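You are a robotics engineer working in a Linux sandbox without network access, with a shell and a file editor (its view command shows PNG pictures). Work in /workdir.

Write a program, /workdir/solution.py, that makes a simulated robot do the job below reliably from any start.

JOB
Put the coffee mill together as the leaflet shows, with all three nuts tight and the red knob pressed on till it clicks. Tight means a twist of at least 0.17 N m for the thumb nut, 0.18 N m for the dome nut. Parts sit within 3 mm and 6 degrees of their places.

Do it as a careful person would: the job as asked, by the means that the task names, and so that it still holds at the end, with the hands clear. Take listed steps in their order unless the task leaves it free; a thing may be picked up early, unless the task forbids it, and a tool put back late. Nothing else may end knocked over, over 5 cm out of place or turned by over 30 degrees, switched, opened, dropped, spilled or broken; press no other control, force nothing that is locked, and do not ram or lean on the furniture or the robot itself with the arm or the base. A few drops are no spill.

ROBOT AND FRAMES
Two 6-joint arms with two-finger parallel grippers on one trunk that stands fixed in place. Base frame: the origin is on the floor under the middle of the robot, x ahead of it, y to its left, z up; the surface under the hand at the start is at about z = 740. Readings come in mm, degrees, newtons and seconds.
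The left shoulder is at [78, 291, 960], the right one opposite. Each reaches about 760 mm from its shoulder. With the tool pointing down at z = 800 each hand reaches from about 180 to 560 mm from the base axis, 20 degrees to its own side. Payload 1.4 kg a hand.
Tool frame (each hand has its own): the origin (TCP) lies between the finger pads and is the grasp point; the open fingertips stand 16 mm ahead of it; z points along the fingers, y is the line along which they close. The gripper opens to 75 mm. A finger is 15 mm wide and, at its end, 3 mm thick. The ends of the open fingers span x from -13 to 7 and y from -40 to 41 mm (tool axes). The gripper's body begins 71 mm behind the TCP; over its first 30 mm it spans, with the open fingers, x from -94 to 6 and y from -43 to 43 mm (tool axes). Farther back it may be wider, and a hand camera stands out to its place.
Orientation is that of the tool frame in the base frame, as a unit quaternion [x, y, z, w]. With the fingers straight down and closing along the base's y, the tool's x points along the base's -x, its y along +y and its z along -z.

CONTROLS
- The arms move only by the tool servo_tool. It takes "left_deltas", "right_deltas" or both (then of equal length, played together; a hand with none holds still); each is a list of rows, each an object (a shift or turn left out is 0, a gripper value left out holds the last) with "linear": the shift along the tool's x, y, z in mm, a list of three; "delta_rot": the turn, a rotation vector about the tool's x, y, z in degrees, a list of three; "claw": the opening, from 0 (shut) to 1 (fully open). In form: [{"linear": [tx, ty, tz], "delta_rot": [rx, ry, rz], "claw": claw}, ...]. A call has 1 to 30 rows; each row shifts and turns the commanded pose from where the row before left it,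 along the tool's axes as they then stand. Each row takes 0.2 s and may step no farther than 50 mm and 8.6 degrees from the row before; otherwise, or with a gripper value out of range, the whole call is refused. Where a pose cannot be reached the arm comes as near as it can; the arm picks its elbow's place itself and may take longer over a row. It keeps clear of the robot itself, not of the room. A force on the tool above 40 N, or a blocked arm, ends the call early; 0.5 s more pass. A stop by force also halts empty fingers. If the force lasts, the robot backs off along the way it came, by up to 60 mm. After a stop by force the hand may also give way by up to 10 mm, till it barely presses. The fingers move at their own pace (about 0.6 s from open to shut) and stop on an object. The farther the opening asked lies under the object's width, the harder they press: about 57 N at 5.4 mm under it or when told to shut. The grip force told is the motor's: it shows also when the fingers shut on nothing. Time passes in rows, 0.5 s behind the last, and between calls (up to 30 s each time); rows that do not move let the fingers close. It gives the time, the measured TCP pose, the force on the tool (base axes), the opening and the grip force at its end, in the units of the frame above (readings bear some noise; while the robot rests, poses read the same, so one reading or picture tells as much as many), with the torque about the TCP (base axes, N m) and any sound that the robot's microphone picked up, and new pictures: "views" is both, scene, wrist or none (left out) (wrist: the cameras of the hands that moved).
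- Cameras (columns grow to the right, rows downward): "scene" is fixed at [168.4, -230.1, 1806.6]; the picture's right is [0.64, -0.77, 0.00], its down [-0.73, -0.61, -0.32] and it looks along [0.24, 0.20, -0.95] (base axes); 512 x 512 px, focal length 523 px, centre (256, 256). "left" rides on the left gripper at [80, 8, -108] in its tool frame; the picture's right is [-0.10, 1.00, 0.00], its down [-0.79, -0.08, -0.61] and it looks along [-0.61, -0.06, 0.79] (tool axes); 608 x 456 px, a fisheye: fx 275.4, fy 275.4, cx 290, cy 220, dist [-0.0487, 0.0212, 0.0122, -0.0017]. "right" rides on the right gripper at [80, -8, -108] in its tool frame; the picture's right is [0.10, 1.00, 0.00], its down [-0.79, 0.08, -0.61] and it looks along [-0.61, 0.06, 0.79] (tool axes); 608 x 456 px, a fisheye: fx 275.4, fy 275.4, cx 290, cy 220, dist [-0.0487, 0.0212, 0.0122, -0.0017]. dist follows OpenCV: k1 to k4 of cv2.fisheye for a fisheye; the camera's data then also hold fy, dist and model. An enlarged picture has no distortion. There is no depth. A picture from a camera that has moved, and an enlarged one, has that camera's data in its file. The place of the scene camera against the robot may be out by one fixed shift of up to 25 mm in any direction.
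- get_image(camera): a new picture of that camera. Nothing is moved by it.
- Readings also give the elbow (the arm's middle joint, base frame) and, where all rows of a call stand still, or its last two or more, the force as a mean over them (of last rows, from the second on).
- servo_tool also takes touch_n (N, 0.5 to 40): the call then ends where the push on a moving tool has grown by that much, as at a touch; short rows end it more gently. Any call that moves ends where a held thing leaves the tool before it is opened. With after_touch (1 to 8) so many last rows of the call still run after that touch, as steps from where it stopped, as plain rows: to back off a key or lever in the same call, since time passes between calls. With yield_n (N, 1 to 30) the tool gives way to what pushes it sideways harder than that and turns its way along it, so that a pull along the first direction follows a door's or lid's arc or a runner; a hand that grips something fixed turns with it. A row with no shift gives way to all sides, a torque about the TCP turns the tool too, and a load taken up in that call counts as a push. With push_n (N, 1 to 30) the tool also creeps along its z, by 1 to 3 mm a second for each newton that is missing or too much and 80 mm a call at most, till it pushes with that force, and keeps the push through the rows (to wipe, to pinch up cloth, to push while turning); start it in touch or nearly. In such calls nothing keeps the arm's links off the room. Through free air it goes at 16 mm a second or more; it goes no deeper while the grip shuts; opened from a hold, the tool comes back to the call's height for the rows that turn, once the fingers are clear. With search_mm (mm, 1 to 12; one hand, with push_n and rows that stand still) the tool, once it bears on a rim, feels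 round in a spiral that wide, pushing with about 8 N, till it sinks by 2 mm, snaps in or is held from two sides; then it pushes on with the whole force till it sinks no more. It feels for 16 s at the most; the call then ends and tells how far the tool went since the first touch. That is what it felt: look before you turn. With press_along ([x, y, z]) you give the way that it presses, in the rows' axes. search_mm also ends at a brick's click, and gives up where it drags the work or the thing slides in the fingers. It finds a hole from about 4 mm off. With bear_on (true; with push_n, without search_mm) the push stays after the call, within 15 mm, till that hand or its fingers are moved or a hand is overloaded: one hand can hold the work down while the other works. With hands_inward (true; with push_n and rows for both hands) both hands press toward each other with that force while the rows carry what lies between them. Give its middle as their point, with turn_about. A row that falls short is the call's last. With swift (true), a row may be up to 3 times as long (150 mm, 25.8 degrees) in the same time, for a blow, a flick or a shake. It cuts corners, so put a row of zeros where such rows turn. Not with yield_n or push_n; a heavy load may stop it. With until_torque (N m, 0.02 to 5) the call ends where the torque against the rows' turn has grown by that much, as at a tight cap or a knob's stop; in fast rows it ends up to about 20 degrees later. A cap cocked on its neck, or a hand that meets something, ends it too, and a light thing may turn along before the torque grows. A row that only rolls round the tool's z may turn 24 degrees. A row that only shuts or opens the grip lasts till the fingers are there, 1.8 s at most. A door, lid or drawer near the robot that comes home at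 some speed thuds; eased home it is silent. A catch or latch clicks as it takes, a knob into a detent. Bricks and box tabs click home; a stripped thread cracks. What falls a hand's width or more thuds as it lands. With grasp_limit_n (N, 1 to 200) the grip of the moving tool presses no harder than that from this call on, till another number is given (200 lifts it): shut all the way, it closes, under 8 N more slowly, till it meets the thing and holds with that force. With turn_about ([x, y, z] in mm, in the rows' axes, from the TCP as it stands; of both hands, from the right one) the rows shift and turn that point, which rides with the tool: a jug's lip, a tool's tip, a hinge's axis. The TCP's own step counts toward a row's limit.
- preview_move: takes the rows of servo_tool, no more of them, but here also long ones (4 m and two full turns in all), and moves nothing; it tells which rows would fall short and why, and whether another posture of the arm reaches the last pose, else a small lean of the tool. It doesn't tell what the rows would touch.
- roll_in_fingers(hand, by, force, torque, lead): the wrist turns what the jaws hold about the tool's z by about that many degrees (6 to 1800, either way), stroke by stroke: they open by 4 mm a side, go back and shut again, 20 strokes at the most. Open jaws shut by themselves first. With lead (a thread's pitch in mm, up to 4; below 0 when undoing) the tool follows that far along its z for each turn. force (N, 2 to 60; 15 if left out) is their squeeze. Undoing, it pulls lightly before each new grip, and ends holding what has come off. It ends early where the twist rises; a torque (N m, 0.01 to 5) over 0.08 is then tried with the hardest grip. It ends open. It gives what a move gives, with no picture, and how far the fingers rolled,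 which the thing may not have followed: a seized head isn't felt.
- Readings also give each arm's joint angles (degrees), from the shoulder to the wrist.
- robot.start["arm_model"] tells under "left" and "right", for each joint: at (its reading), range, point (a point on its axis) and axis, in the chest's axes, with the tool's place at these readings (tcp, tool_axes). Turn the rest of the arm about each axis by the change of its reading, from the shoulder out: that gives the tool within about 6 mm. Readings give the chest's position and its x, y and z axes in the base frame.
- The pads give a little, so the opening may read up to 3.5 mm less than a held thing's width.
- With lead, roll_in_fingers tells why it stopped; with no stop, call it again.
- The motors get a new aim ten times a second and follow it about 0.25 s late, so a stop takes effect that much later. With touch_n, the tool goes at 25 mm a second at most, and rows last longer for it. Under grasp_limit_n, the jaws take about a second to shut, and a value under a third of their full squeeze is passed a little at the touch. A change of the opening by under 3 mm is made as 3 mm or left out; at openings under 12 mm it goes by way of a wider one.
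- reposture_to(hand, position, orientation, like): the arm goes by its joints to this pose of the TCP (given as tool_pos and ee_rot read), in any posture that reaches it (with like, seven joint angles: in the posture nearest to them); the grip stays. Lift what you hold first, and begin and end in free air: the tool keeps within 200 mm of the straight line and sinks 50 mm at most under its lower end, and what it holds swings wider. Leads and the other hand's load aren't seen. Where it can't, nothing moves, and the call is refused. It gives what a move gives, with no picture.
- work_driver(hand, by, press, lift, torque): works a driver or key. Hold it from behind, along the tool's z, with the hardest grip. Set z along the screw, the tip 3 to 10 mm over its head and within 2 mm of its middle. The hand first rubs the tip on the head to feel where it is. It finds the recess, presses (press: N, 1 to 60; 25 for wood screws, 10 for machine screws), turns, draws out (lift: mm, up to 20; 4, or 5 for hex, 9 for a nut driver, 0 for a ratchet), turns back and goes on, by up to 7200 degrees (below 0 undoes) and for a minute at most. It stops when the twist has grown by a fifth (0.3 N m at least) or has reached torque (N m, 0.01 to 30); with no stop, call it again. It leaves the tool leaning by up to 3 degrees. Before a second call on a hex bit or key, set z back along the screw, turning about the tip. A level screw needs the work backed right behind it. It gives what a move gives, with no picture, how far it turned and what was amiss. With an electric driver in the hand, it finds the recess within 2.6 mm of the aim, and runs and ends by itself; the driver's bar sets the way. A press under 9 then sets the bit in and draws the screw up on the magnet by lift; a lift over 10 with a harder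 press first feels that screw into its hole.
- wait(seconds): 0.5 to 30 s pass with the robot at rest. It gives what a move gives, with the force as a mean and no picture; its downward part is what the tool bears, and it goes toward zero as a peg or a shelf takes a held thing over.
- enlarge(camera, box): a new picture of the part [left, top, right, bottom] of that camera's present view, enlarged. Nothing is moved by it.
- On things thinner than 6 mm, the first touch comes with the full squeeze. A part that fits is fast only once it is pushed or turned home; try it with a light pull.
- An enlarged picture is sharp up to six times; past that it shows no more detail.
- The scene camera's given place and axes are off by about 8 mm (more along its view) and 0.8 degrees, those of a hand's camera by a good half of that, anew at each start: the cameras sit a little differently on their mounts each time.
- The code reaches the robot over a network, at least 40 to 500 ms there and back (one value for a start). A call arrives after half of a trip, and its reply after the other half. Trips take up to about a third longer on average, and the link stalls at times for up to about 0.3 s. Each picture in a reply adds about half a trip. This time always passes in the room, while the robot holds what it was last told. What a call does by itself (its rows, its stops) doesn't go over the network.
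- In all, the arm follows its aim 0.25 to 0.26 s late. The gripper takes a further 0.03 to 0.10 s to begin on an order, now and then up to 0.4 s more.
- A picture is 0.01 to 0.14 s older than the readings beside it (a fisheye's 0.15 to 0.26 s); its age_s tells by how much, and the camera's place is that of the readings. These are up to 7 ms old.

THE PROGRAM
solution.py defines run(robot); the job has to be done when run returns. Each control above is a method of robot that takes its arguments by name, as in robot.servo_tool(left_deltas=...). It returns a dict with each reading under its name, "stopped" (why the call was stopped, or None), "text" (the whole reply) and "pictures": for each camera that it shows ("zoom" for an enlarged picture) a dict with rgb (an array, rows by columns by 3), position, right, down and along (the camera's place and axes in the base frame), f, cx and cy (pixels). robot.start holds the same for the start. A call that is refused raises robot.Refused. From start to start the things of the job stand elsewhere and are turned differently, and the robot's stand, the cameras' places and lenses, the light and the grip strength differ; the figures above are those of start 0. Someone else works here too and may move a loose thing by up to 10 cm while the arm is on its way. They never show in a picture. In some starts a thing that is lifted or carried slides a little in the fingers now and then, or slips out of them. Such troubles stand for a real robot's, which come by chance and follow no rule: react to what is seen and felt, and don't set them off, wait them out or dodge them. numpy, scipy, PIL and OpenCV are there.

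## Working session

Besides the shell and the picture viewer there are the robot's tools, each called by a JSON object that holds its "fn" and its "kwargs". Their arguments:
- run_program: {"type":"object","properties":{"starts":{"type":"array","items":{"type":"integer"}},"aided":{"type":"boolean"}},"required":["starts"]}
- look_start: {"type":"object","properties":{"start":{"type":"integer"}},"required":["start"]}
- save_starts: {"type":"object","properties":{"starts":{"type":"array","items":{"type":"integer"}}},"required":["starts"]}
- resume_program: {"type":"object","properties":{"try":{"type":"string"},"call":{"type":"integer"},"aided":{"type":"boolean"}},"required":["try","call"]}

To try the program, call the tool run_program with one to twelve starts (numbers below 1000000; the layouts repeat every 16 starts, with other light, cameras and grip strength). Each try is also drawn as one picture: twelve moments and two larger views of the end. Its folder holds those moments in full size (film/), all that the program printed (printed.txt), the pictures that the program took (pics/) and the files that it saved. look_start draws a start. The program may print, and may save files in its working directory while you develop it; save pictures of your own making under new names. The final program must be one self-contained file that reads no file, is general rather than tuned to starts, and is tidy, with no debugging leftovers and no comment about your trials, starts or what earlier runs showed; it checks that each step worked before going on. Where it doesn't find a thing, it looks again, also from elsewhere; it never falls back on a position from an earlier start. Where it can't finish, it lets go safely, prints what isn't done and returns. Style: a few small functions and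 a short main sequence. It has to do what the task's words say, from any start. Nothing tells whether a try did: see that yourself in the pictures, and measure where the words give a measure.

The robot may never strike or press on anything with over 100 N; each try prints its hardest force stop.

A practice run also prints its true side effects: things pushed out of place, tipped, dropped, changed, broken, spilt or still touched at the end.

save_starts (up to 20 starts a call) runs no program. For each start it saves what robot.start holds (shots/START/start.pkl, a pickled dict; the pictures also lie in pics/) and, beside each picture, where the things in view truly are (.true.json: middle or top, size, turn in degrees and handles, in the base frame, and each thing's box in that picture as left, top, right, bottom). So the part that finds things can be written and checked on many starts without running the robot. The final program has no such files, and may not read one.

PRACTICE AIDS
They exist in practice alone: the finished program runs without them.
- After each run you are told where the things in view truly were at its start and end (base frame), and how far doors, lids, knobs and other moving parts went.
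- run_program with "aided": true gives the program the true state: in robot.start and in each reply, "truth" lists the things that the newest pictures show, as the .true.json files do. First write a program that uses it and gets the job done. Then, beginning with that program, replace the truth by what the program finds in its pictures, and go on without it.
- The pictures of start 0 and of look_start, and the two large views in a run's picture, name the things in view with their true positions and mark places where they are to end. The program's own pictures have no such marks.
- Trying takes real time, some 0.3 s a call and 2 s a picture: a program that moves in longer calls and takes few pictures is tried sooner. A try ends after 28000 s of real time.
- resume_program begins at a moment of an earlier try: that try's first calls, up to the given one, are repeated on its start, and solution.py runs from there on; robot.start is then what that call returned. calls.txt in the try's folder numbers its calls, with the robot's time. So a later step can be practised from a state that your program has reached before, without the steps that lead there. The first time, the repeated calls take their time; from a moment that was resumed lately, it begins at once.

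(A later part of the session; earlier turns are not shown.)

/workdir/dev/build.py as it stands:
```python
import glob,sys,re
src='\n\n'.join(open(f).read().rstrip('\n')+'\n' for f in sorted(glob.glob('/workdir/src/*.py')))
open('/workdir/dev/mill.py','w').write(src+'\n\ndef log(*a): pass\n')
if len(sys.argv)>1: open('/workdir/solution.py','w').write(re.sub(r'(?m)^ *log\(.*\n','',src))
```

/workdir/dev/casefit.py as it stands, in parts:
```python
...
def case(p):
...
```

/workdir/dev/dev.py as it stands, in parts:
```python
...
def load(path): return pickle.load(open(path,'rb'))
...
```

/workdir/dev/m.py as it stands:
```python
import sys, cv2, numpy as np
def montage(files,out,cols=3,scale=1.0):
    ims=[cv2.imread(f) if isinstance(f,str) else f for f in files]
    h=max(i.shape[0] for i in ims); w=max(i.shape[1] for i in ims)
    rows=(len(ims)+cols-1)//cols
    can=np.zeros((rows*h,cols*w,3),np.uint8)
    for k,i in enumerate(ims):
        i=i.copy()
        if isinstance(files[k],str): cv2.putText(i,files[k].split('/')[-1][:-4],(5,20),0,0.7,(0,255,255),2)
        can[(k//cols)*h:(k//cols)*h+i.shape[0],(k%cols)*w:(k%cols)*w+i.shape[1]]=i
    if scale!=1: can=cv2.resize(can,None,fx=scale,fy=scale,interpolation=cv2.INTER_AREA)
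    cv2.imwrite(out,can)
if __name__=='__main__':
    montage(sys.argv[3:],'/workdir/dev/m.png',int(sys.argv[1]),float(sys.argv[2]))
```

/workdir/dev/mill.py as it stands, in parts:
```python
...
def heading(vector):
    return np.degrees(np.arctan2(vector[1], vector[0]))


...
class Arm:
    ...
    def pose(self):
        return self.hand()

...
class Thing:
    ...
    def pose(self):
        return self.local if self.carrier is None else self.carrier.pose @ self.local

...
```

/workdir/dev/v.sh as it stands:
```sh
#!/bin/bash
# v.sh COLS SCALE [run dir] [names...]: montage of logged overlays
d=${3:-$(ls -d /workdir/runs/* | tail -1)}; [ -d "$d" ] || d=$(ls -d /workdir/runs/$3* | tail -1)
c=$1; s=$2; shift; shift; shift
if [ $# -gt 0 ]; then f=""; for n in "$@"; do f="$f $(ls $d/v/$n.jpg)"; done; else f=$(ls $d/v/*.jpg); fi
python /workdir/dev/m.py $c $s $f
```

{"fn": "run_program", "kwargs": {"starts": [1,3,7,14]}}

```text
start 1: the program ran to its end; ended at 409 s after 157 calls; force stops 0; side effects: none; picture: runs/029_start1/film.png
truly, at the start (base frame, mm): mill case middle [319.0, 115.0, 796.0], turned -81.0 degrees; grounds drawer middle [330.0, 313.0, 763.0], turned -96.0 degrees; burr spindle middle [548.0, 118.0, 797.0], turned 72.0 degrees; ring burr middle [544.0, 227.0, 751.0], turned -1.0 degrees; copper hopper middle [464.0, 206.0, 763.0], turned -92.0 degrees; bearing bush middle [454.0, -114.0, 754.0], turned 99.0 degrees; hopper lid middle [583.0, 348.0, 747.0], turned -89.0 degrees; notched collar middle [546.0, -205.0, 744.0], turned 73.0 degrees; mill crank middle [320.0, -211.0, 753.0], turned -143.0 degrees; thumb nut middle [476.0, 11.0, 747.0], turned -40.0 degrees; thumb nut middle [397.0, -158.0, 747.0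], turned -83.0 degrees; dome nut middle [357.0, -80.0, 749.0], turned -8.0 degrees; crank knob middle [484.0, -215.0, 753.0], turned 119.0 degrees; spindle rest middle [535.0, -78.0, 750.0], turned 90.0 degrees; dark bar middle [302.0, 535.0, 748.0], turned -90.0 degrees; dark bar middle [252.0, 535.0, 748.0], turned -90.0 degrees
truly, at the end (base frame, mm): mill case middle [319.0, 115.0, 796.0], turned -81.0 degrees; grounds drawer middle [330.0, 313.0, 763.0], turned -96.0 degrees; burr spindle middle [548.0, 118.0, 797.0], turned 72.0 degrees; ring burr middle [544.0, 227.0, 751.0], turned -1.0 degrees; copper hopper middle [464.0, 206.0, 763.0], turned -92.0 degrees; bearing bush middle [454.0, -114.0, 754.0], turned 99.0 degrees; hopper lid middle [583.0, 348.0, 747.0], turned -89.0 degrees; notched collar middle [546.0, -205.0, 744.0], turned 73.0 degrees; mill crank middle [320.0, -211.0, 753.0], turned -143.0 degrees; thumb nut middle [476.0, 11.0, 747.0], turned -40.0 degrees; thumb nut middle [397.0, -158.0, 747.0], turned -83.0 degrees; dome nut middle [357.0, -80.0, 749.0], turned -8.0 degrees; crank knob middle [484.0, -215.0, 753.0], turned 119.0 degrees; dark bar middle [252.0, 535.0, 748.0], turned -90.0 degrees; dark bar middle [302.0, 535.0, 748.0], turned -90.0 degrees; linen tray middle [485.0, 530.0, 763.0], turned -90.0 degrees
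missing set() clock None cpu 48.758138017

start 3: the program ran to its end; ended at 472 s after 146 calls; force stops 0; side effects: none; picture: runs/029_start3/film.png
truly, at the start (base frame, mm): mill case middle [429.0, -110.0, 796.0], turned 166.0 degrees; grounds drawer middle [307.0, 57.0, 763.0], turned -74.0 degrees; burr spindle middle [402.0, -350.0, 797.0], turned 99.0 degrees; ring burr middle [532.0, 29.0, 751.0], turned 173.0 degrees; copper hopper middle [440.0, 92.0, 763.0], turned -90.0 degrees; bearing bush middle [556.0, -421.0, 754.0], turned -152.0 degrees; hopper lid middle [530.0, 108.0, 747.0], turned -77.0 degrees; notched collar middle [553.0, -161.0, 744.0], turned -60.0 degrees; mill crank middle [323.0, -282.0, 753.0], turned 65.0 degrees; thumb nut middle [516.0, -371.0, 747.0], turned -35.0 degrees; thumb nut middle [265.0, -177.0, 747.0], turned 158.0 degrees; dome nut middle [312.0, -50.0, 749.0], turned -86.0 degrees; crank knob middle [428.0, -247.0, 753.0], turned -22.0 degrees; spindle rest middle [535.0, -278.0, 750.0], turned 90.0 degrees; dark bar middle [252.0, 335.0, 748.0], turned -90.0 degrees; dark bar middle [302.0, 335.0, 748.0], turned -90.0 degrees
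truly, at the end (base frame, mm): mill case middle [429.0, -110.0, 796.0], turned 166.0 degrees; grounds drawer middle [307.0, 57.0, 763.0], turned -74.0 degrees; burr spindle middle [402.0, -350.0, 797.0], turned 99.0 degrees; ring burr middle [532.0, 29.0, 751.0], turned 173.0 degrees; copper hopper middle [440.0, 92.0, 763.0], turned -90.0 degrees; bearing bush middle [556.0, -421.0, 754.0], turned -152.0 degrees; hopper lid middle [530.0, 108.0, 747.0], turned -77.0 degrees; notched collar middle [553.0, -161.0, 744.0], turned -60.0 degrees; mill crank middle [323.0, -282.0, 753.0], turned 65.0 degrees; thumb nut middle [516.0, -371.0, 747.0], turned -35.0 degrees; thumb nut middle [265.0, -177.0, 747.0], turned 158.0 degrees; dome nut middle [312.0, -50.0, 749.0], turned -86.0 degrees; crank knob middle [428.0, -247.0, 753.0], turned -22.0 degrees; spindle rest middle [535.0, -278.0, 750.0], turned 90.0 degrees; coffee mill leaflet middle [698.0, -131.0, 873.0], turned -88.0 degrees
truly, parts that move: blue mailer right inner wall turns from 90 (shut) to 0 (open) degrees: -0 at the start, -0 to -0 on the way, -0 at the end
missing {'drawer', 'lid'} clock None cpu 167.728692611

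start 7: the program ran to its end; ended at 226 s after 84 calls; force stops 0; side effects: none; picture: runs/029_start7/film.png
truly, at the start (base frame, mm): mill case middle [362.0, -4.0, 796.0], turned -83.0 degrees; grounds drawer middle [218.0, 207.0, 763.0], turned -46.0 degrees; burr spindle middle [471.0, -28.0, 797.0], turned -85.0 degrees; ring burr middle [451.0, 162.0, 751.0], turned -25.0 degrees; copper hopper middle [363.0, 225.0, 763.0], turned -92.0 degrees; bearing bush middle [561.0, -240.0, 754.0], turned -24.0 degrees; hopper lid middle [466.0, 295.0, 747.0], turned -90.0 degrees; notched collar middle [232.0, -106.0, 744.0], turned 176.0 degrees; mill crank middle [194.0, -225.0, 753.0], turned -171.0 degrees; thumb nut middle [270.0, -158.0, 747.0], turned 80.0 degrees; thumb nut middle [366.0, -135.0, 747.0], turned -108.0 degrees; dome nut middle [422.0, -227.0, 749.0], turned 143.0 degrees; crank knob middle [286.0, -230.0, 753.0], turned 135.0 degrees; spindle rest middle [435.0, -128.0, 750.0], turned 90.0 degrees; coffee mill leaflet middle [597.0, 22.0, 873.0], turned -90.0 degrees; linen tray middle [385.0, 480.0, 763.0], turned -90.0 degrees
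truly, at the end (base frame, mm): mill case middle [362.0, -4.0, 796.0], turned -83.0 degrees; grounds drawer middle [218.0, 207.0, 763.0], turned -46.0 degrees; burr spindle middle [471.0, -28.0, 797.0], turned -85.0 degrees; ring burr middle [451.0, 162.0, 751.0], turned -25.0 degrees; copper hopper middle [363.0, 225.0, 763.0], turned -92.0 degrees; bearing bush middle [561.0, -240.0, 754.0], turned -24.0 degrees; hopper lid middle [466.0, 295.0, 747.0], turned -90.0 degrees; notched collar middle [232.0, -106.0, 744.0], turned 176.0 degrees; mill crank middle [194.0, -225.0, 753.0], turned -171.0 degrees; thumb nut middle [270.0, -158.0, 747.0], turned 80.0 degrees; thumb nut middle [366.0, -135.0, 747.0], turned -108.0 degrees; dome nut middle [422.0, -227.0, 749.0], turned 143.0 degrees; crank knob middle [286.0, -230.0, 753.0], turned 135.0 degrees; coffee mill leaflet middle [597.0, 22.0, 873.0], turned -90.0 degrees; spindle rest middle [435.0, -128.0, 750.0], turned 90.0 degrees; linen tray middle [385.0, 480.0, 763.0], turned -90.0 degrees
missing set() clock None cpu 31.564390089

start 14: the program ran to its end; ended at 225 s after 84 calls; force stops 0; side effects: none; picture: runs/029_start14/film.png
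truly, at the start (base frame, mm): mill case middle [375.0, 30.0, 796.0], turned 161.0 degrees; grounds drawer middle [267.0, 231.0, 763.0], turned -113.0 degrees; burr spindle middle [243.0, -154.0, 797.0], turned -36.0 degrees; ring burr middle [493.0, 201.0, 751.0], turned 179.0 degrees; copper hopper middle [405.0, 244.0, 763.0], turned -97.0 degrees; bearing bush middle [496.0, 62.0, 754.0], turned -177.0 degrees; hopper lid middle [607.0, 291.0, 747.0], turned -99.0 degrees; notched collar middle [497.0, -25.0, 744.0], turned 176.0 degrees; mill crank middle [195.0, 15.0, 753.0], turned 81.0 degrees; thumb nut middle [304.0, -247.0, 747.0], turned 82.0 degrees; thumb nut middle [385.0, -250.0, 747.0], turned -13.0 degrees; dome nut middle [595.0, -269.0, 749.0], turned -135.0 degrees; crank knob middle [496.0, -234.0, 753.0], turned -116.0 degrees; coffee mill leaflet middle [649.0, 19.0, 873.0], turned -89.0 degrees; spindle rest middle [485.0, -128.0, 750.0], turned 90.0 degrees; seal stand middle [329.0, -760.0, 749.0], turned 90.0 degrees
truly, at the end (base frame, mm): mill case middle [375.0, 30.0, 796.0], turned 161.0 degrees; grounds drawer middle [267.0, 231.0, 763.0], turned -113.0 degrees; burr spindle middle [243.0, -154.0, 797.0], turned -36.0 degrees; ring burr middle [493.0, 201.0, 751.0], turned 179.0 degrees; copper hopper middle [405.0, 244.0, 763.0], turned -97.0 degrees; bearing bush middle [496.0, 62.0, 754.0], turned -177.0 degrees; hopper lid middle [607.0, 291.0, 747.0], turned -99.0 degrees; notched collar middle [497.0, -25.0, 744.0], turned 176.0 degrees; mill crank middle [195.0, 15.0, 753.0], turned 81.0 degrees; thumb nut middle [304.0, -247.0, 747.0], turned 82.0 degrees; thumb nut middle [385.0, -250.0, 747.0], turned -13.0 degrees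; dome nut middle [595.0, -269.0, 749.0], turned -135.0 degrees; crank knob middle [496.0, -234.0, 753.0], turned -116.0 degrees; coffee mill leaflet middle [649.0, 19.0, 873.0], turned -89.0 degrees; spindle rest middle [485.0, -128.0, 750.0], turned 90.0 degrees; linen tray middle [435.0, 480.0, 763.0], turned -90.0 degrees
missing set() clock None cpu 34.518530457
```

```bash
cd /workdir/runs; for s in 1 3 7 14; do echo "--- $s"; grep -v route 029_start$s/log.txt | cut -c1-170; grep route 029_start$s/log.txt | awk '{printf "%s/%s ", $4,$5}'; echo; done
```

```text
--- 1
== checkpoint cal 39
[56] surroundings [ 197.5 -247.5  792.5  400. ] [597.5  70. ] -2.29
[58] inspected collar #1 found 0.01 moved [ 0. -0.  0. -0.  0.  0.] at [557.9 -87.6 739.4] lean 0.0 [537.5 -70.  740. ]
[58] found block 0.97 [534.37 -72.71 751.27] 0.19
[60] inspected collar #2 found 0.03 moved [ 0. -0.  0.  0. -0. -0.] at [ 485.  -203.1  739.2] lean 0.0 [ 485.  -207.5  740. ]
[60] found knob 0.76 [ 483.93 -207.95  752.73] 77.97
[62] inspected collar #3 found 0.82 moved [-0.  0. -0.  0. -0. -0.] at [ 547.6 -199.9  739.7] lean 0.1 [ 547.5 -200.   740. ]
[62] found collar 0.82 [ 547.57 -199.92  744.01] 0.07
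[64] inspected hopper #4 found -0.19 moved [ 0. -0.  0.  0.  0.  0.] at [527.6 -19.1 740. ] lean 0.0 [475.   17.5 740. ]
[64] found thumb nut 0.9 [476.07  13.24 746.66] 0.06
[66] inspected hopper #5 found -0.14 moved [-0. -0.  0.  0.  0. -0.] at [ 385.2 -159.5  740. ] lean 0.1 [ 397.5 -152.5  740. ]
[66] found thumb nut 0.9 [476.07  13.24 746.66] 0.06
[68] inspected hopper #6 found -0.07 moved [-0. -0.  0.  0. -0. -0.] at [ 347.4 -189.6  739.8] lean 0.1 [ 352.5 -182.5  740. ]
[70] inspected hopper #7 found -0.14 moved [-0.  0.  0. -0. -0.  0.] at [ 354.1 -126.6  740. ] lean 0.1 [355. -75. 740.]
[72] inspected hopper #8 found -0.15 moved [-0. -0.  0.  0. -0.  0.] at [ 345.3 -220.6  739.8] lean 0.0 [ 290.  -232.5  740. ]
[74] inspected hopper #9 found -0.06 moved [-0. -0. -0.  0. -0.  0.] at [ 343.5 -191.1  739.8] lean 0.0 [ 327.5 -202.5  740. ]
[74] found crank 0.93 [ 320.83 -207.27  753.  ] 0.07
[77] inspected hopper #10 found 0.30 moved [-0.  0.  0. -0. -0.  0.] at [344.9 314.7 739.7] lean 0.1 [350.  317.5 740. ]
[79] inspected hopper #11 found 0.12 moved [-0.  0.  0. -0. -0.  0.] at [553.3 350.1 740.1] lean 0.0 [577.5 355.  740. ]
[79] found lid 0.89 [578.03 351.63 746.37] 0.08
[81] inspected hopper #12 found 0.93 moved [ 0. -0.  0.  0.  0.  0.] at [460.9 212.9 739.9] lean 0.5 [462.5 190.  740. ]
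[81] found hopper 0.93 [460.8  212.83 760.42] 0.45
[83] inspected spindle #13 found 0.16 moved [ 0. -0. -0.  0. -0. -0.] at [606.8 222.8 740. ] lean 0.0 [525.  227.5 740. ]
[83] found ring burr 0.86 [539.6  231.43 750.35] 0.15
[85] inspected bush #14 found 0.41 moved [ 0.  0.  0. -0. -0.  0.] at [540.2 128.3 739.9] lean 0.0 [547.5 127.5 740. ]
[85] found spindle 0.89 [544.92 121.67 795.42] 0.11
[87] inspected bush #15 found 0.20 moved [-0.  0. -0.  0. -0.  0.] at [400.4 107.6 740. ] lean 0.0 [400. 125. 740.]
[89] inspected bush #16 found 0.17 moved [-0.  0.  0. -0.  0.  0.] at [398.  114.8 740. ] lean 0.0 [397.5 140.  740. ]
[89] found dome nut 0.7 [355.54 -78.09 748.41] 0.04
[89] found drawer 0.59 [316.37 316.72 762.97] 0.05
[91] inspected bush #17 found 0.58 moved [ 0. -0.  0.  0.  0.  0.] at [391.6  74.3 766.9] lean 179.9 [420. 100. 740.]
[93] inspected bush #18 found 0.47 moved [ 0.  0.  0. -0.  0.  0.] at [474.6 148.1 750.1] lean 90.1 [420. 150. 740.]
[95] inspected bush #19 found 0.21 moved [ 0. -0.  0. -0. -0. -0.] at [388.5 293.2 750.1] lean 90.0 [420. 300. 740.]
[97] inspected bush #20 found 0.43 moved [ 0. -0.  0.  0. -0.  0.] at [509.7 237.9 766.8] lean 180.0 [520. 200. 740.]
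[99] inspected bush #21 found 0.13 moved [ 0. -0.  0.  0. -0. -0.] at [496.6 256.1 750.1] lean 90.0 [520. 250. 740.]
[101] inspected bush #22 found 0.25 moved [-0. -0.  0.  0. -0. -0.] at [379.  346.4 750.1] lean 90.0 [420. 350. 740.]
[104] inspected bush #23 found -0.00 moved [-0. -0.  0.  0.  0.  0.] at [ 396.  -154.4  766.9] lean 179.9 [ 370. -150.  740.]
[107] inspected bush #24 found 0.46 moved [ 0.  0.  0. -0. -0. -0.] at [315.9 425.8 750. ] lean 90.1 [320. 400. 740.]
[109] inspected bush #25 found 0.48 moved [ 0. -0. -0. -0. -0. -0.] at [318.9 387.  750.1] lean 89.9 [270. 400. 740.]
[112] inspected bush #26 found -0.02 moved [ 0.  0.  0.  0. -0. -0.] at [ 411.  -161.6  750.1] lean 90.0 [ 420. -150.  740.]
[115] inspected bush #27 found 0.49 moved [-0. -0.  0.  0. -0. -0.] at [371.5 409.3 767. ] lean 179.9 [370. 400. 740.]
[117] inspected bush #28 found 0.56 moved [ 0.  0.  0. -0.  0. -0.] at [220.7 410.8 750.1] lean 90.2 [220. 400. 740.]
[119] inspected bush #29 found 0.52 moved [ 0.  0. -0. -0. -0.  0.] at [392.2 427.8 750. ] lean 90.2 [420. 400. 740.]
[121] inspected bush #30 found 0.59 moved [-0. -0.  0.  0.  0.  0.] at [495.3 432.2 750.1] lean 90.2 [470. 400. 740.]
[123] inspected bush #31 found 0.50 moved [ 0.  0.  0.  0.  0. -0.] at [495.  427.2 750. ] lean 90.1 [520. 400. 740.]
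[125] inspected bush #32 found 0.31 moved [-0. -0. -0.  0.  0. -0.] at [624.4 297.2 767. ] lean 179.9 [620. 300. 740.]
[128] inspected bush #33 found 0.56 moved [ 0.  0.  0. -0. -0.  0.] at [ 286.6 -226.   750.3] lean 90.1 [ 320. -250.  740.]
[130] inspected bush #34 found 0.55 moved [ 0.  0. -0. -0. -0. -0.] at [ 285.9 -224.6  750. ] lean 90.1 [ 270. -250.  740.]
[132] inspected bush #35 found 0.33 moved [-0.  0.  0. -0.  0. -0.] at [ 403.2 -223.4  750.1] lean 90.1 [ 370. -250.  740.]
[135] inspected bush #36 found 0.43 moved [-0. -0.  0. -0. -0. -0.] at [603.1 411.1 750.1] lean 90.0 [570. 400. 740.]
[137] inspected bush #37 found 0.51 moved [ 0.  0.  0. -0. -0.  0.] at [ 218.7 -220.   750.1] lean 90.0 [ 220. -250.  740.]
[140] inspected bush #38 found 0.32 moved [ 0. -0.  0.  0.  0.  0.] at [ 450.1 -223.7  750.1] lean 90.1 [ 420. -250.  740.]
[143] inspected bush #39 found 0.17 moved [-0. -0. -0.  0.  0.  0.] at [736.1 301.4 740.1] lean 0.0 [670. 300. 740.]
[146] inspected bush #40 found 0.45 moved [ 0. -0. -0. -0.  0. -0.] at [ 487.9 -224.2  750.1] lean 90.1 [ 470. -250.  740.]
[149] inspected bush #41 found 0.60 moved [ 0. -0. -0.  0.  0. -0.] at [629.6 397.5 750.2] lean 89.9 [620. 400. 740.]
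[152] inspected bush #42 found 0.32 moved [-0. -0.  0.  0.  0. -0.] at [ 503.4 -251.2  750.2] lean 90.0 [ 520. -250.  740.]
[155] inspected bush #43 found 0.47 moved [-0.  0. -0. -0. -0.  0.] at [314.9 425.6 750.1] lean 90.0 [320. 450. 740.]
[157] inspected bush #44 found 0.51 moved [ 0.  0.  0. -0.  0. -0.] at [243.1 426.2 740.1] lean 0.1 [270. 450. 740.]
[157] found bush 0.6 [626.4  410.53 750.17] 89.94
== checkpoint survey 157
missing set() clock None cpu 48.758138017
1/40 1/40 1/40 1/40 1/40 1/40 1/40 1/40 1/40 1/40 1/40 1/40 1/40 1/40 1/40 1/40 1/40 1/40 1/40 1/40 1/40 1/40 1/40 1/40 1/32.2 1/29.24 1/31.78 1/34.23 1/39.5 1/40 1/40 1/40 1/40 1/40 1/40 1/40 1/40 1/40 1/40 1/40 1/40 1/19.95 1/19.48 1/40 1/40 1/40 1/40 1/40 1/29.95 1/31.57 1/40 1/40 1/29.05 1/40 1/40 1/40 1/40 1/40 1/40 1/40 1/40 1/40 1/40 1/40 1/40 1/40 
--- 3
== checkpoint cal 30
[47] surroundings [ 162.5 -447.5  790.   245. ] [ 634.06 -122.95] 0.3
[49] inspected lid #1 found -0.44 moved [-0.  0. -0. -0.  0.  0.] at [ 567.6 -106.9  739.8] lean 0.0 [ 527.5 -122.5  740. ]
[51] inspected lid #2 found -0.38 moved [ 0. -0.  0.  0.  0. -0.] at [ 556.4 -159.7  739.9] lean 0.0 [ 552.5 -160.   740. ]
[51] found collar 0.8 [ 554.51 -158.73  744.36] 0.16
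[53] inspected lid #3 found -0.36 moved [-0.  0.  0.  0. -0. -0.] at [ 516.1 -367.3  739.7] lean 0.0 [ 520.  -372.5  740. ]
[53] found thumb nut 0.87 [ 518.65 -366.09  746.66] 0.02
[55] inspected lid #4 found 0.00 moved [ 0. -0. -0.  0. -0.  0.] at [ 546.  -275.3  739.8] lean 0.0 [ 517.5 -295.   740. ]
[55] found block 0.98 [ 535.76 -278.94  751.82] 0.15
[55] found thumb nut 0.87 [ 518.65 -366.09  746.66] 0.02
[57] inspected lid #5 found -0.36 moved [-0.  0. -0.  0.  0.  0.] at [ 564.4 -418.7  739.6] lean 0.0 [ 570.  -427.5  740. ]
[57] found bush 0.95 [ 558.33 -416.18  754.56] 0.05
[59] inspected lid #6 found -0.20 moved [ 0. -0. -0.  0. -0. -0.] at [ 645.8 -306.2  739.8] lean 0.0 [ 627.5 -337.5  740. ]
[61] inspected lid #7 found -0.34 moved [-0. -0.  0. -0.  0.  0.] at [ 307.3 -317.5  739.7] lean 0.0 [ 305.  -322.5  740. ]
[61] found crank 0.83 [ 323.89 -280.12  753.27] 0.19
[63] inspected lid #8 found -0.34 moved [-0. -0.  0.  0. -0.  0.] at [ 421.9 -241.4  739.8] lean 0.0 [ 427.5 -252.5  740. ]
[63] found knob 0.8 [ 428.59 -246.62  752.4 ] 77.96
[65] inspected lid #9 found -0.33 moved [ 0. -0.  0.  0.  0.  0.] at [ 401.9 -345.7  739.8] lean 0.0 [ 417.5 -345.   740. ]
[65] found spindle 0.92 [ 403.34 -345.87  796.48] 0.42
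[67] inspected lid #10 found -0.41 moved [-0.  0. -0. -0. -0. -0.] at [525.6 -80.9 739.8] lean 0.0 [542.5 -60.  740. ]
[70] inspected lid #11 found 0.30 moved [-0.  0.  0. -0. -0. -0.] at [450.5 124.5 739.7] lean 0.0 [455. 135. 740.]
[72] inspected lid #12 found 0.01 moved [-0.  0. -0. -0. -0. -0.] at [280.7  84.8 739.6] lean 0.0 [302.5  77.5 740. ]
[74] inspected lid #13 found 0.03 moved [ 0. -0. -0. -0.  0. -0.] at [279.2  97.4 739.9] lean 0.0 [300.  95. 740.]
[76] inspected lid #14 found -0.27 moved [-0.  0.  0. -0.  0. -0.] at [590.8  72.9 739.8] lean 0.0 [607.5  72.5 740. ]
[78] inspected lid #15 found 0.44 moved [-0. -0. -0. -0.  0. -0.] at [448.7 102.5 739.7] lean 0.0 [437.5 102.5 740. ]
[80] inspected lid #16 found -0.33 moved [-0. -0. -0.  0.  0.  0.] at [542.   70.6 739.8] lean 0.0 [550.   87.5 740. ]
[82] inspected lid #17 found 0.01 moved [ 0.  0. -0. -0.  0. -0.] at [344.2 111.1 739.7] lean 0.0 [352.5 100.  740. ]
[82] found dome nut 0.61 [ 306.72 -317.05  748.67] 0.04
[84] inspected lid #18 found 0.18 moved [ 0.  0. -0. -0. -0. -0.] at [ 510.8 -159.7  759.4] lean 148.0 [ 520. -100.  740.]
[87] inspected lid #19 found 0.05 moved [ 0.  0. -0. -0.  0. -0.] at [ 471.2 -163.9  759.3] lean 148.0 [ 520. -150.  740.]
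[90] inspected lid #20 found -0.03 moved [ 0. -0.  0. -0.  0.  0.] at [555.2 -30.  759.5] lean 148.1 [520. -50. 740.]
[92] inspected lid #21 found 0.03 moved [ 0. -0. -0.  0.  0. -0.] at [ 617.8 -140.1  759.2] lean 148.0 [ 570. -100.  740.]
[94] inspected lid #22 found -0.10 moved [-0.  0. -0. -0. -0. -0.] at [563.1 -50.9 759.3] lean 148.0 [570. -50. 740.]
[96] inspected lid #23 found -0.10 moved [ 0. -0. -0. -0.  0.  0.] at [578.2 -79.2 739.6] lean 0.0 [ 620. -100.  740.]
[98] inspected lid #24 found 0.08 moved [ 0.  0. -0. -0.  0.  0.] at [327.8  93.8 759.4] lean 148.0 [320.  50. 740.]
[101] inspected lid #25 found 0.16 moved [-0. -0. -0.  0.  0. -0.] at [ 629.1 -154.2  759.3] lean 148.0 [ 620. -150.  740.]
[103] inspected lid #26 found -0.02 moved [ 0.  0.  0.  0.  0. -0.] at [608.1 -50.9 759.4] lean 148.0 [620. -50. 740.]
[105] inspected lid #27 found 0.66 moved [-0. -0.  0. -0. -0.  0.] at [452.5  97.3 759.2] lean 148.0 [420. 100. 740.]
[105] found hopper 0.76 [443.15  88.65 760.13] 0.38
[107] inspected lid #28 found 0.03 moved [ 0.  0. -0. -0. -0.  0.] at [ 613.4 -167.4  759.4] lean 148.0 [ 620. -200.  740.]
[110] inspected lid #29 found 0.20 moved [-0. -0.  0. -0.  0. -0.] at [332.3 104.4 759.3] lean 148.0 [370. 100. 740.]
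[112] inspected lid #30 found -0.15 moved [ 0. -0. -0.  0. -0.  0.] at [599.6  27.7 753.6] lean 179.9 [620.   0. 740.]
[114] inspected lid #31 found 0.28 moved [ 0. -0. -0.  0. -0. -0.] at [336.9  79.9 759.2] lean 148.0 [320. 100. 740.]
[117] inspected lid #32 found -1.00 moved [ 0.  0. -0.  0.  0.  0.] at [ 687.6 -262.8  739.8] lean 0.0 [ 620. -250.  740.]
[120] inspected lid #33 found -0.06 moved [ 0.  0.  0. -0.  0.  0.] at [579.9  61.8 759.4] lean 148.0 [570. 100. 740.]
[122] inspected lid #34 found -0.31 moved [-0. -0.  0.  0.  0. -0.] at [433.9 101.1 759.3] lean 148.0 [420. 150. 740.]
[124] inspected lid #35 found 0.33 moved [-0. -0. -0.  0.  0.  0.] at [500.5 127.3 759.6] lean 148.0 [470. 150. 740.]
[126] inspected lid #36 found 0.12 moved [ 0.  0.  0.  0. -0.  0.] at [297.5  88.2 753.5] lean 180.0 [270. 100. 740.]
[129] inspected lid #37 found 0.10 moved [-0.  0. -0.  0.  0. -0.] at [ 648.  -260.2  759.3] lean 148.0 [ 620. -300.  740.]
[132] inspected lid #38 found 0.04 moved [ 0.  0. -0. -0.  0. -0.] at [146.7  36.4 759.2] lean 148.0 [170.   0. 740.]
[134] inspected lid #39 found -0.13 moved [ 0. -0. -0.  0. -0.  0.] at [587.8  89.5 759.3] lean 147.9 [620. 100. 740.]
[137] inspected lid #40 found -0.32 moved [-0. -0. -0. -0.  0. -0.] at [ 319.9 -315.8  759.4] lean 148.0 [ 270. -350.  740.]
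[139] inspected lid #41 found 0.15 moved [-0. -0. -0.  0. -0.  0.] at [158.6  75.1 759.6] lean 147.9 [170.  50. 740.]
[141] inspected lid #42 found -0.16 moved [-0. -0. -0. -0. -0. -0.] at [ 636.7 -319.7  759.3] lean 148.0 [ 620. -350.  740.]
[144] inspected lid #43 found -0.18 moved [-0. -0. -0. -0.  0. -0.] at [437.6 161.7 759.4] lean 148.0 [420. 200. 740.]
[146] inspected lid #44 found 0.01 moved [-0. -0. -0.  0.  0. -0.] at [ 182.  -427.9  759.3] lean 148.0 [ 220. -350.  740.]
[146] found ring burr 0.65 [460.52 222.94 760.55] 89.78
== checkpoint survey 146
missing {'drawer', 'lid'} clock None cpu 167.728692611
1/40 1/40 1/40 1/40 1/40 1/40 1/40 1/40 1/40 1/40 1/40 1/37.03 1/40 1/40 1/40 1/40 1/40 1/40 1/27.68 1/32.51 1/40 1/40 1/40 1/40 1/40 1/40 1/40 1/40 1/40 1/40 1/40 1/40 1/32.17 1/33.25 1/31.93 1/22.26 1/40 1/40 1/33.43 1/32.31 1/33.26 1/39.37 1/40 1/40 1/40 1/40 1/40 1/40 1/40 1/40 1/40 1/40 1/40 1/40 1/40 1/23.95 1/24.34 1/40 1/27.83 1/22.62 1/29.69 1/40 1/40 1/21.91 
--- 7
== checkpoint cal 36
[53] surroundings [ 137.5 -297.5  672.5  345. ] [480.  20.] -20.97
[55] inspected thumb nut #1 found -0.02 moved [-0. -0. -0. -0. -0.  0.] at [ 410.2 -143.8  740. ] lean 0.0 [ 417.5 -125.   740. ]
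[55] found block 0.94 [ 413.44 -125.71  750.52] 0.14
[58] inspected thumb nut #2 found 0.05 moved [ 0. -0.  0. -0. -0. -0.] at [454.2 -21.8 739.8] lean 0.0 [437.5 -15.  740. ]
[58] found spindle 0.9 [452.16 -24.86 795.93] 0.14
[61] inspected thumb nut #3 found -0.28 moved [ 0. -0. -0. -0. -0. -0.] at [ 271.9 -235.4  740. ] lean 0.0 [ 267.5 -225.   740. ]
[61] found knob 0.75 [ 264.55 -227.54  752.9 ] 77.91
[63] inspected thumb nut #4 found -0.08 moved [ 0. -0.  0.  0.  0. -0.] at [ 206.  -109.3  740.1] lean 0.0 [ 210.  -102.5  740. ]
[63] found collar 0.83 [ 210.62 -105.69  743.76] 0.02
[66] inspected thumb nut #5 found 0.02 moved [-0. -0.  0. -0. -0.  0.] at [ 216.7 -215.9  739.9] lean 0.0 [ 207.5 -217.5  740. ]
[66] found crank 0.87 [ 175.78 -222.85  752.3 ] 0.13
[69] inspected thumb nut #6 found 0.72 moved [-0.  0. -0.  0. -0.  0.] at [ 344.1 -133.9  740.4] lean 0.0 [ 347.5 -130.   740. ]
[71] inspected thumb nut #7 found 0.77 moved [ 0.  0.  0. -0.  0. -0.] at [ 247.4 -157.1  740.5] lean 0.0 [ 247.5 -155.   740. ]
[71] found thumb nut 0.77 [ 247.65 -157.06  747.03] 0.03
[73] inspected thumb nut #8 found 0.07 moved [ 0.  0. -0.  0.  0. -0.] at [ 398.9 -222.8  740. ] lean 0.0 [ 400.  -222.5  740. ]
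[73] found thumb nut 0.77 [ 247.65 -157.06  747.03] 0.03
[75] inspected dome nut #9 found 0.37 moved [ 0.  0. -0.  0.  0. -0.] at [ 556.4 -233.4  739.3] lean 0.0 [ 545.  -237.5  740. ]
[75] found bush 0.97 [ 540.28 -236.23  753.99] 0.23
[77] inspected dome nut #10 found 0.11 moved [ 0.  0.  0. -0. -0. -0.] at [232.3 238.5 739.3] lean 0.0 [212.5 225.  740. ]
[77] found drawer 0.89 [198.71 208.22 761.55] 0.16
[80] inspected ring burr #11 found -0.20 moved [0. 0. 0. 0. 0. 0.] at [451.6 305.4 740.2] lean 0.1 [447.5 297.5 740. ]
[80] found lid 0.97 [445.23 296.75 747.8 ] 0.04
[82] inspected ring burr #12 found 0.39 moved [-0. -0. -0.  0. -0. -0.] at [337.4 230.1 739.7] lean 0.0 [345.  227.5 740. ]
[82] found hopper 0.93 [341.63 227.16 761.51] 0.2
[84] inspected ring burr #13 found 0.90 moved [ 0. -0.  0.  0.  0. -0.] at [429.1 163.9 740.6] lean 0.0 [415. 170. 740.]
[84] found ring burr 0.9 [429.12 163.93 751.36] 0.04
[84] found dome nut 0.7 [ 399.88 -223.59  748.67] 0.06
== checkpoint survey 84
missing set() clock None cpu 31.564390089
1/40 1/40 1/40 1/40 1/40 1/40 1/40 1/40 1/40 1/40 1/39.82 1/40 1/40 1/40 1/32.66 1/30.65 1/36.05 1/35.29 1/40 1/40 1/40 1/40 1/31.99 1/40 1/34.15 1/35.36 1/40 
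--- 14
== checkpoint cal 36
[53] surroundings [ 160.  -302.5  747.5  342.5] [557.5  10. ] 6.5
[55] inspected thumb nut #1 found 0.05 moved [0. 0. 0. 0. 0. 0.] at [ 487.2 -147.2  740.1] lean 0.0 [ 495. -125.  740.]
[55] found block 0.96 [ 491.36 -128.77  750.89] 0.23
[57] inspected thumb nut #2 found -0.31 moved [-0.  0. -0. -0. -0. -0.] at [ 506.8 -223.   740.1] lean 0.0 [ 500. -235.  740.]
[59] inspected thumb nut #3 found -0.20 moved [-0. -0.  0. -0.  0.  0.] at [504.5 -25.8 740. ] lean 0.0 [502.5 -25.  740. ]
[59] found collar 0.85 [507.   -28.7  744.31] 0.14
[61] inspected thumb nut #4 found 0.02 moved [ 0.  0.  0.  0.  0. -0.] at [ 246.3 -154.3  740. ] lean 0.0 [ 247.5 -155.   740. ]
[61] found spindle 0.88 [ 250.37 -152.12  795.86] 0.11
[63] inspected thumb nut #5 found 0.77 moved [ 0. -0. -0.  0. -0. -0.] at [ 309.5 -245.5  740.5] lean 0.1 [ 310. -245.  740.]
[63] found thumb nut 0.77 [ 309.71 -245.46  746.98] 0.07
[65] inspected thumb nut #6 found 0.72 moved [ 0. -0.  0.  0.  0. -0.] at [ 391.2 -248.5  740.5] lean 0.0 [ 392.5 -250.   740. ]
[65] found thumb nut 0.77 [ 309.71 -245.46  746.98] 0.07
[68] inspected lid #7 found -0.33 moved [ 0.  0. -0. -0.  0. -0.] at [194.  -17.5 739.6] lean 0.1 [195.  -22.5 740. ]
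[71] inspected lid #8 found -0.29 moved [-0. -0. -0.  0. -0. -0.] at [ 598.6 -273.7  740.1] lean 0.1 [ 600. -270.  740.]
[74] inspected lid #9 found 0.04 moved [ 0. -0.  0.  0. -0. -0.] at [278.5 253.7 739.6] lean 0.0 [270. 235. 740.]
[74] found drawer 0.95 [275.36 230.81 762.76] 0.06
[76] inspected lid #10 found 0.89 moved [ 0.  0. -0. -0.  0. -0.] at [614.9 289.1 739.5] lean 0.2 [612.5 292.5 740. ]
[76] found lid 0.89 [614.96 289.08 746.37] 0.22
[78] inspected crank #11 found 0.24 moved [-0.  0.  0. -0. -0. -0.] at [417.6 309.9 740.3] lean 0.0 [410. 230. 740.]
[78] found hopper 0.91 [412.26 243.89 760.39] 0.35
[80] inspected crank #12 found 0.57 moved [-0. -0.  0.  0. -0. -0.] at [208.7  55.1 739.8] lean 0.1 [210.  45. 740.]
[82] inspected crank #13 found 0.20 moved [-0.  0. -0. -0. -0.  0.] at [588.2 238.7 740.1] lean 0.1 [485.  202.5 740. ]
[82] found ring burr 0.86 [499.8  201.77 751.07] 0.13
[84] inspected dome nut #14 found 0.40 moved [-0.  0. -0. -0.  0. -0.] at [506.9  49.6 739.2] lean 0.1 [505.  60. 740.]
[84] found bush 0.94 [503.71  62.68 753.52] 0.1
[84] found knob 0.7 [ 500.69 -235.18  752.99] 77.94
[84] found dome nut 0.65 [ 600.33 -271.44  748.83] 0.09
[84] found crank 0.57 [203.72  20.26 752.01] 0.21
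== checkpoint survey 84
missing set() clock None cpu 34.518530457
1/40 1/40 1/40 1/40 1/40 1/40 1/40 1/40 1/40 1/40 1/40 1/40 1/37.07 1/31.77 1/40 1/40 1/31.14 1/32.34 1/36.37 1/35.7 1/25.55 1/25.22 1/40 1/26.65 1/26.64 1/32.06 
```

```bash
cd /workdir/runs; ls 029_start3/pics | head -80 | tr '\n' ' '; cd ../dev; ./v.sh 4 0.6 029_start3 011 012 013 014 015 016 017 027; cat > t.py <<'E'
from dev import *
for s in (1,3,7,14):
    n,b=load(f'/workdir/runs/029_start{s}/cal.pkl')
    print(s,b.case.pose[:3,3],heading(b.case.pose[:3,0]))
    for a in b.arms: print(a.errors, a.mat_tint if hasattr(a,'mat_tint') else '')
E
python t.py
```

```text
000_left.json 000_left.png 000_right.json 000_right.png 000_scene.json 000_scene.png 005_left.json 005_left.png 009_right.json 009_right.png 014_zoom.json 014_zoom.png 016_zoom.json 016_zoom.png 019_zoom.json 019_zoom.png 022_zoom.json 022_zoom.png 026_zoom.json 026_zoom.png 029_zoom.json 029_zoom.png 031_zoom.json 031_zoom.png 034_zoom.json 034_zoom.png 036_zoom.json 036_zoom.png 039_zoom.json 039_zoom.png 043_left.json 043_left.png 045_left.json 045_left.png 048_left.json 048_left.png 050_left.json 050_left.png 054_right.json 054_right.png 057_right.json 057_right.png 059_right.json 059_right.png 062_right.json 062_right.png 064_zoom.json 064_zoom.png 067_zoom.json 067_zoom.png 069_zoom.json 069_zoom.png 072_zoom.json 072_zoom.png 074_zoom.json 074_zoom.png 077_zoom.json 077_zoom.png 079_zoom.json 079_zoom.png 082_zoom.json 082_zoom.png 084_zoom.json 084_zoom.png 087_zoom.json 087_zoom.png 091_zoom.json 091_zoom.png 093_zoom.json 093_zoom.png 095_zoom.json 095_zoom.png 098_zoom.json 098_zoom.png 100_zoom.json 100_zoom.png 102_zoom.json 102_zoom.png 105_zoom.json 105_zoom.png 1 [316.05 117.51 740.  ] -80.67513285074335
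[ 0.57  0.22  0.48  1.3  -1.04 -0.49  0.    0.05  0.05  0.45  0.58  0.    0.17  0.06  0.03  0.03  0.1   0.06  3.87  2.19 -1.72  0.2  -1.12  0.01  0.94 -1.42  3.39  0.09 -0.29 -0.25] 
[ 0.94  0.11 -0.44 -0.88 -0.82 -2.88  0.    0.06  0.03  0.24  0.71  0.    0.14  0.06  0.02  0.04  0.11  0.07 -3.87 -2.19 -2.11 -0.   -0.97  0.01 -1.88 -0.43 -3.17 -0.13  0.09  0.2 ] 
3 [ 428.7  -109.65  740.  ] 165.58832128129183
[ 0.    0.    0.    0.    0.    0.    0.    0.06  0.03  0.28  0.6   0.    0.17  0.06  0.03  0.03  0.11  0.07  0.    0.   -2.    0.   -1.15  0.    0.    0.    0.    0.    0.    0.  ] 
[-0.06 -0.32  0.23 -0.43  0.78  0.34  0.    0.06  0.03  0.15  0.74  0.    0.16  0.05  0.04  0.03  0.11  0.07  0.   -0.   -2.02 -0.13 -0.97 -0.   -4.73  1.28  2.94  0.35  0.17  0.3 ] 
7 [340.48  -2.17 740.  ] -83.12340410297263
[-0.19  0.15  0.22  4.03  0.62  0.68  0.    0.05  0.04  0.25  0.66  0.    0.17  0.05  0.02  0.03  0.1   0.07 -2.06  0.6  -1.78  0.05 -0.86 -0.    2.69  3.3   7.45  0.25  0.13  0.01] 
[-0.62  0.2   0.46  4.72  1.58 -0.49  0.    0.05  0.04  0.31  0.57  0.    0.16  0.06  0.02  0.01  0.1   0.06  2.05 -0.61 -1.43  0.57 -0.7  -0.01  0.58  1.2   7.77 -0.55  0.27  0.19] 
14 [382.17  30.8  740.  ] 160.58419442730857
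[-0.17  0.42 -0.44 -1.85  0.72 -1.79  0.    0.05  0.02  0.31  0.63  0.    0.17  0.04  0.04  0.04  0.1   0.07 -1.85 -1.2  -1.73 -0.16 -1.07 -0.    2.56  1.18 -2.27  0.05  0.17  0.07] 
[-0.55  0.02  0.   -0.66 -0.12 -3.39  0.    0.04  0.04  0.32  0.67  0.    0.17  0.04  0.03  0.04  0.11  0.06  1.85  1.2  -2.24 -0.05 -0.98 -0.01  1.5  -0.72  4.08  0.5   0.03  0.03] 
```

View /workdir/dev/m.png

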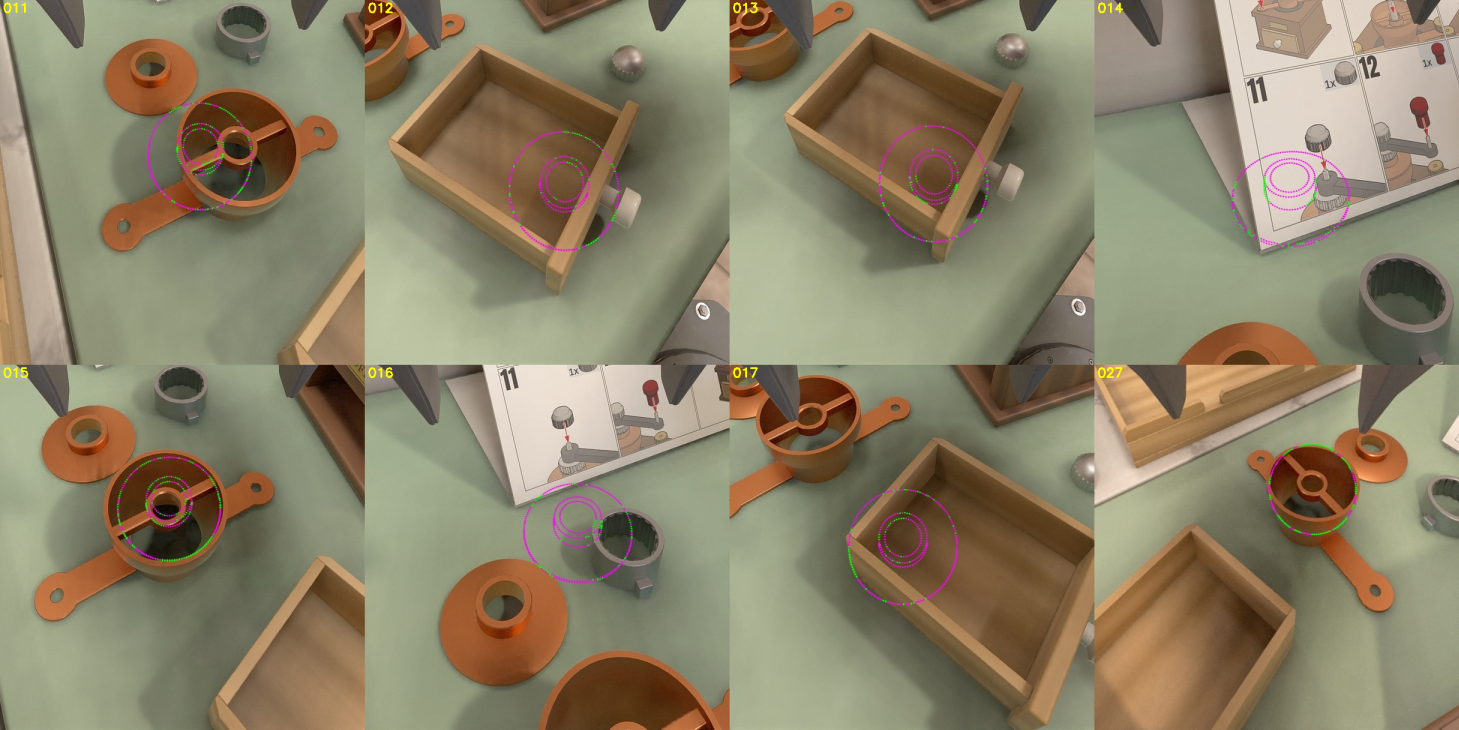

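```bash
cd /workdir/runs/029_start3/pics; python ../../../dev/m.py 4 0.6 005_left.png 009_right.png 014_zoom.png 016_zoom.png 019_zoom.png 022_zoom.png 026_zoom.png 029_zoom.png 031_zoom.png 034_zoom.png 036_zoom.png 039_zoom.png; head -45 ../calls.txt | cut -c1-150; cat 014_zoom.json
```

```text
1 4.6 s servo_tool
2 7.2 s servo_tool
3 11.3 s servo_tool
4 11.4 s get_image
5 15.6 s servo_tool
6 19.6 s servo_tool
7 19.7 s get_image
8 23.8 s servo_tool
9 30.2 s servo_tool
10 30.3 s enlarge
11 33.8 s servo_tool
12 34.0 s enlarge
13 38.1 s servo_tool
14 38.2 s enlarge
15 44.8 s servo_tool
16 44.9 s enlarge
17 50.8 s servo_tool
18 54.4 s servo_tool
19 54.5 s enlarge
20 59.2 s servo_tool
21 59.3 s enlarge
22 62.5 s servo_tool
23 62.6 s enlarge
24 67.0 s servo_tool
25 67.3 s enlarge
26 71.8 s servo_tool
27 71.9 s enlarge
28 74.9 s servo_tool
29 75.0 s enlarge
30 79.6 s servo_tool
31 84.4 s servo_tool
32 84.5 s get_image
33 87.6 s servo_tool
34 87.7 s get_image
35 90.8 s servo_tool
36 90.9 s get_image
37 93.8 s servo_tool
38 93.9 s get_image
39 98.4 s servo_tool
40 100.8 s servo_tool
41 101.0 s get_image
42 104.0 s servo_tool
43 104.2 s get_image
44 107.2 s servo_tool
45 107.3 s get_image
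{"position": [279.7, 66.1, 1002.9], "right": [0.8088, 0.5868, 0.0379], "down": [0.1475, -0.2649, 0.9529], "along": [0.5692, -0.7652, -0.3009], "f": 510.9, "cx": 300.7, "cy": 593.4, "age_s": 0.199}
```

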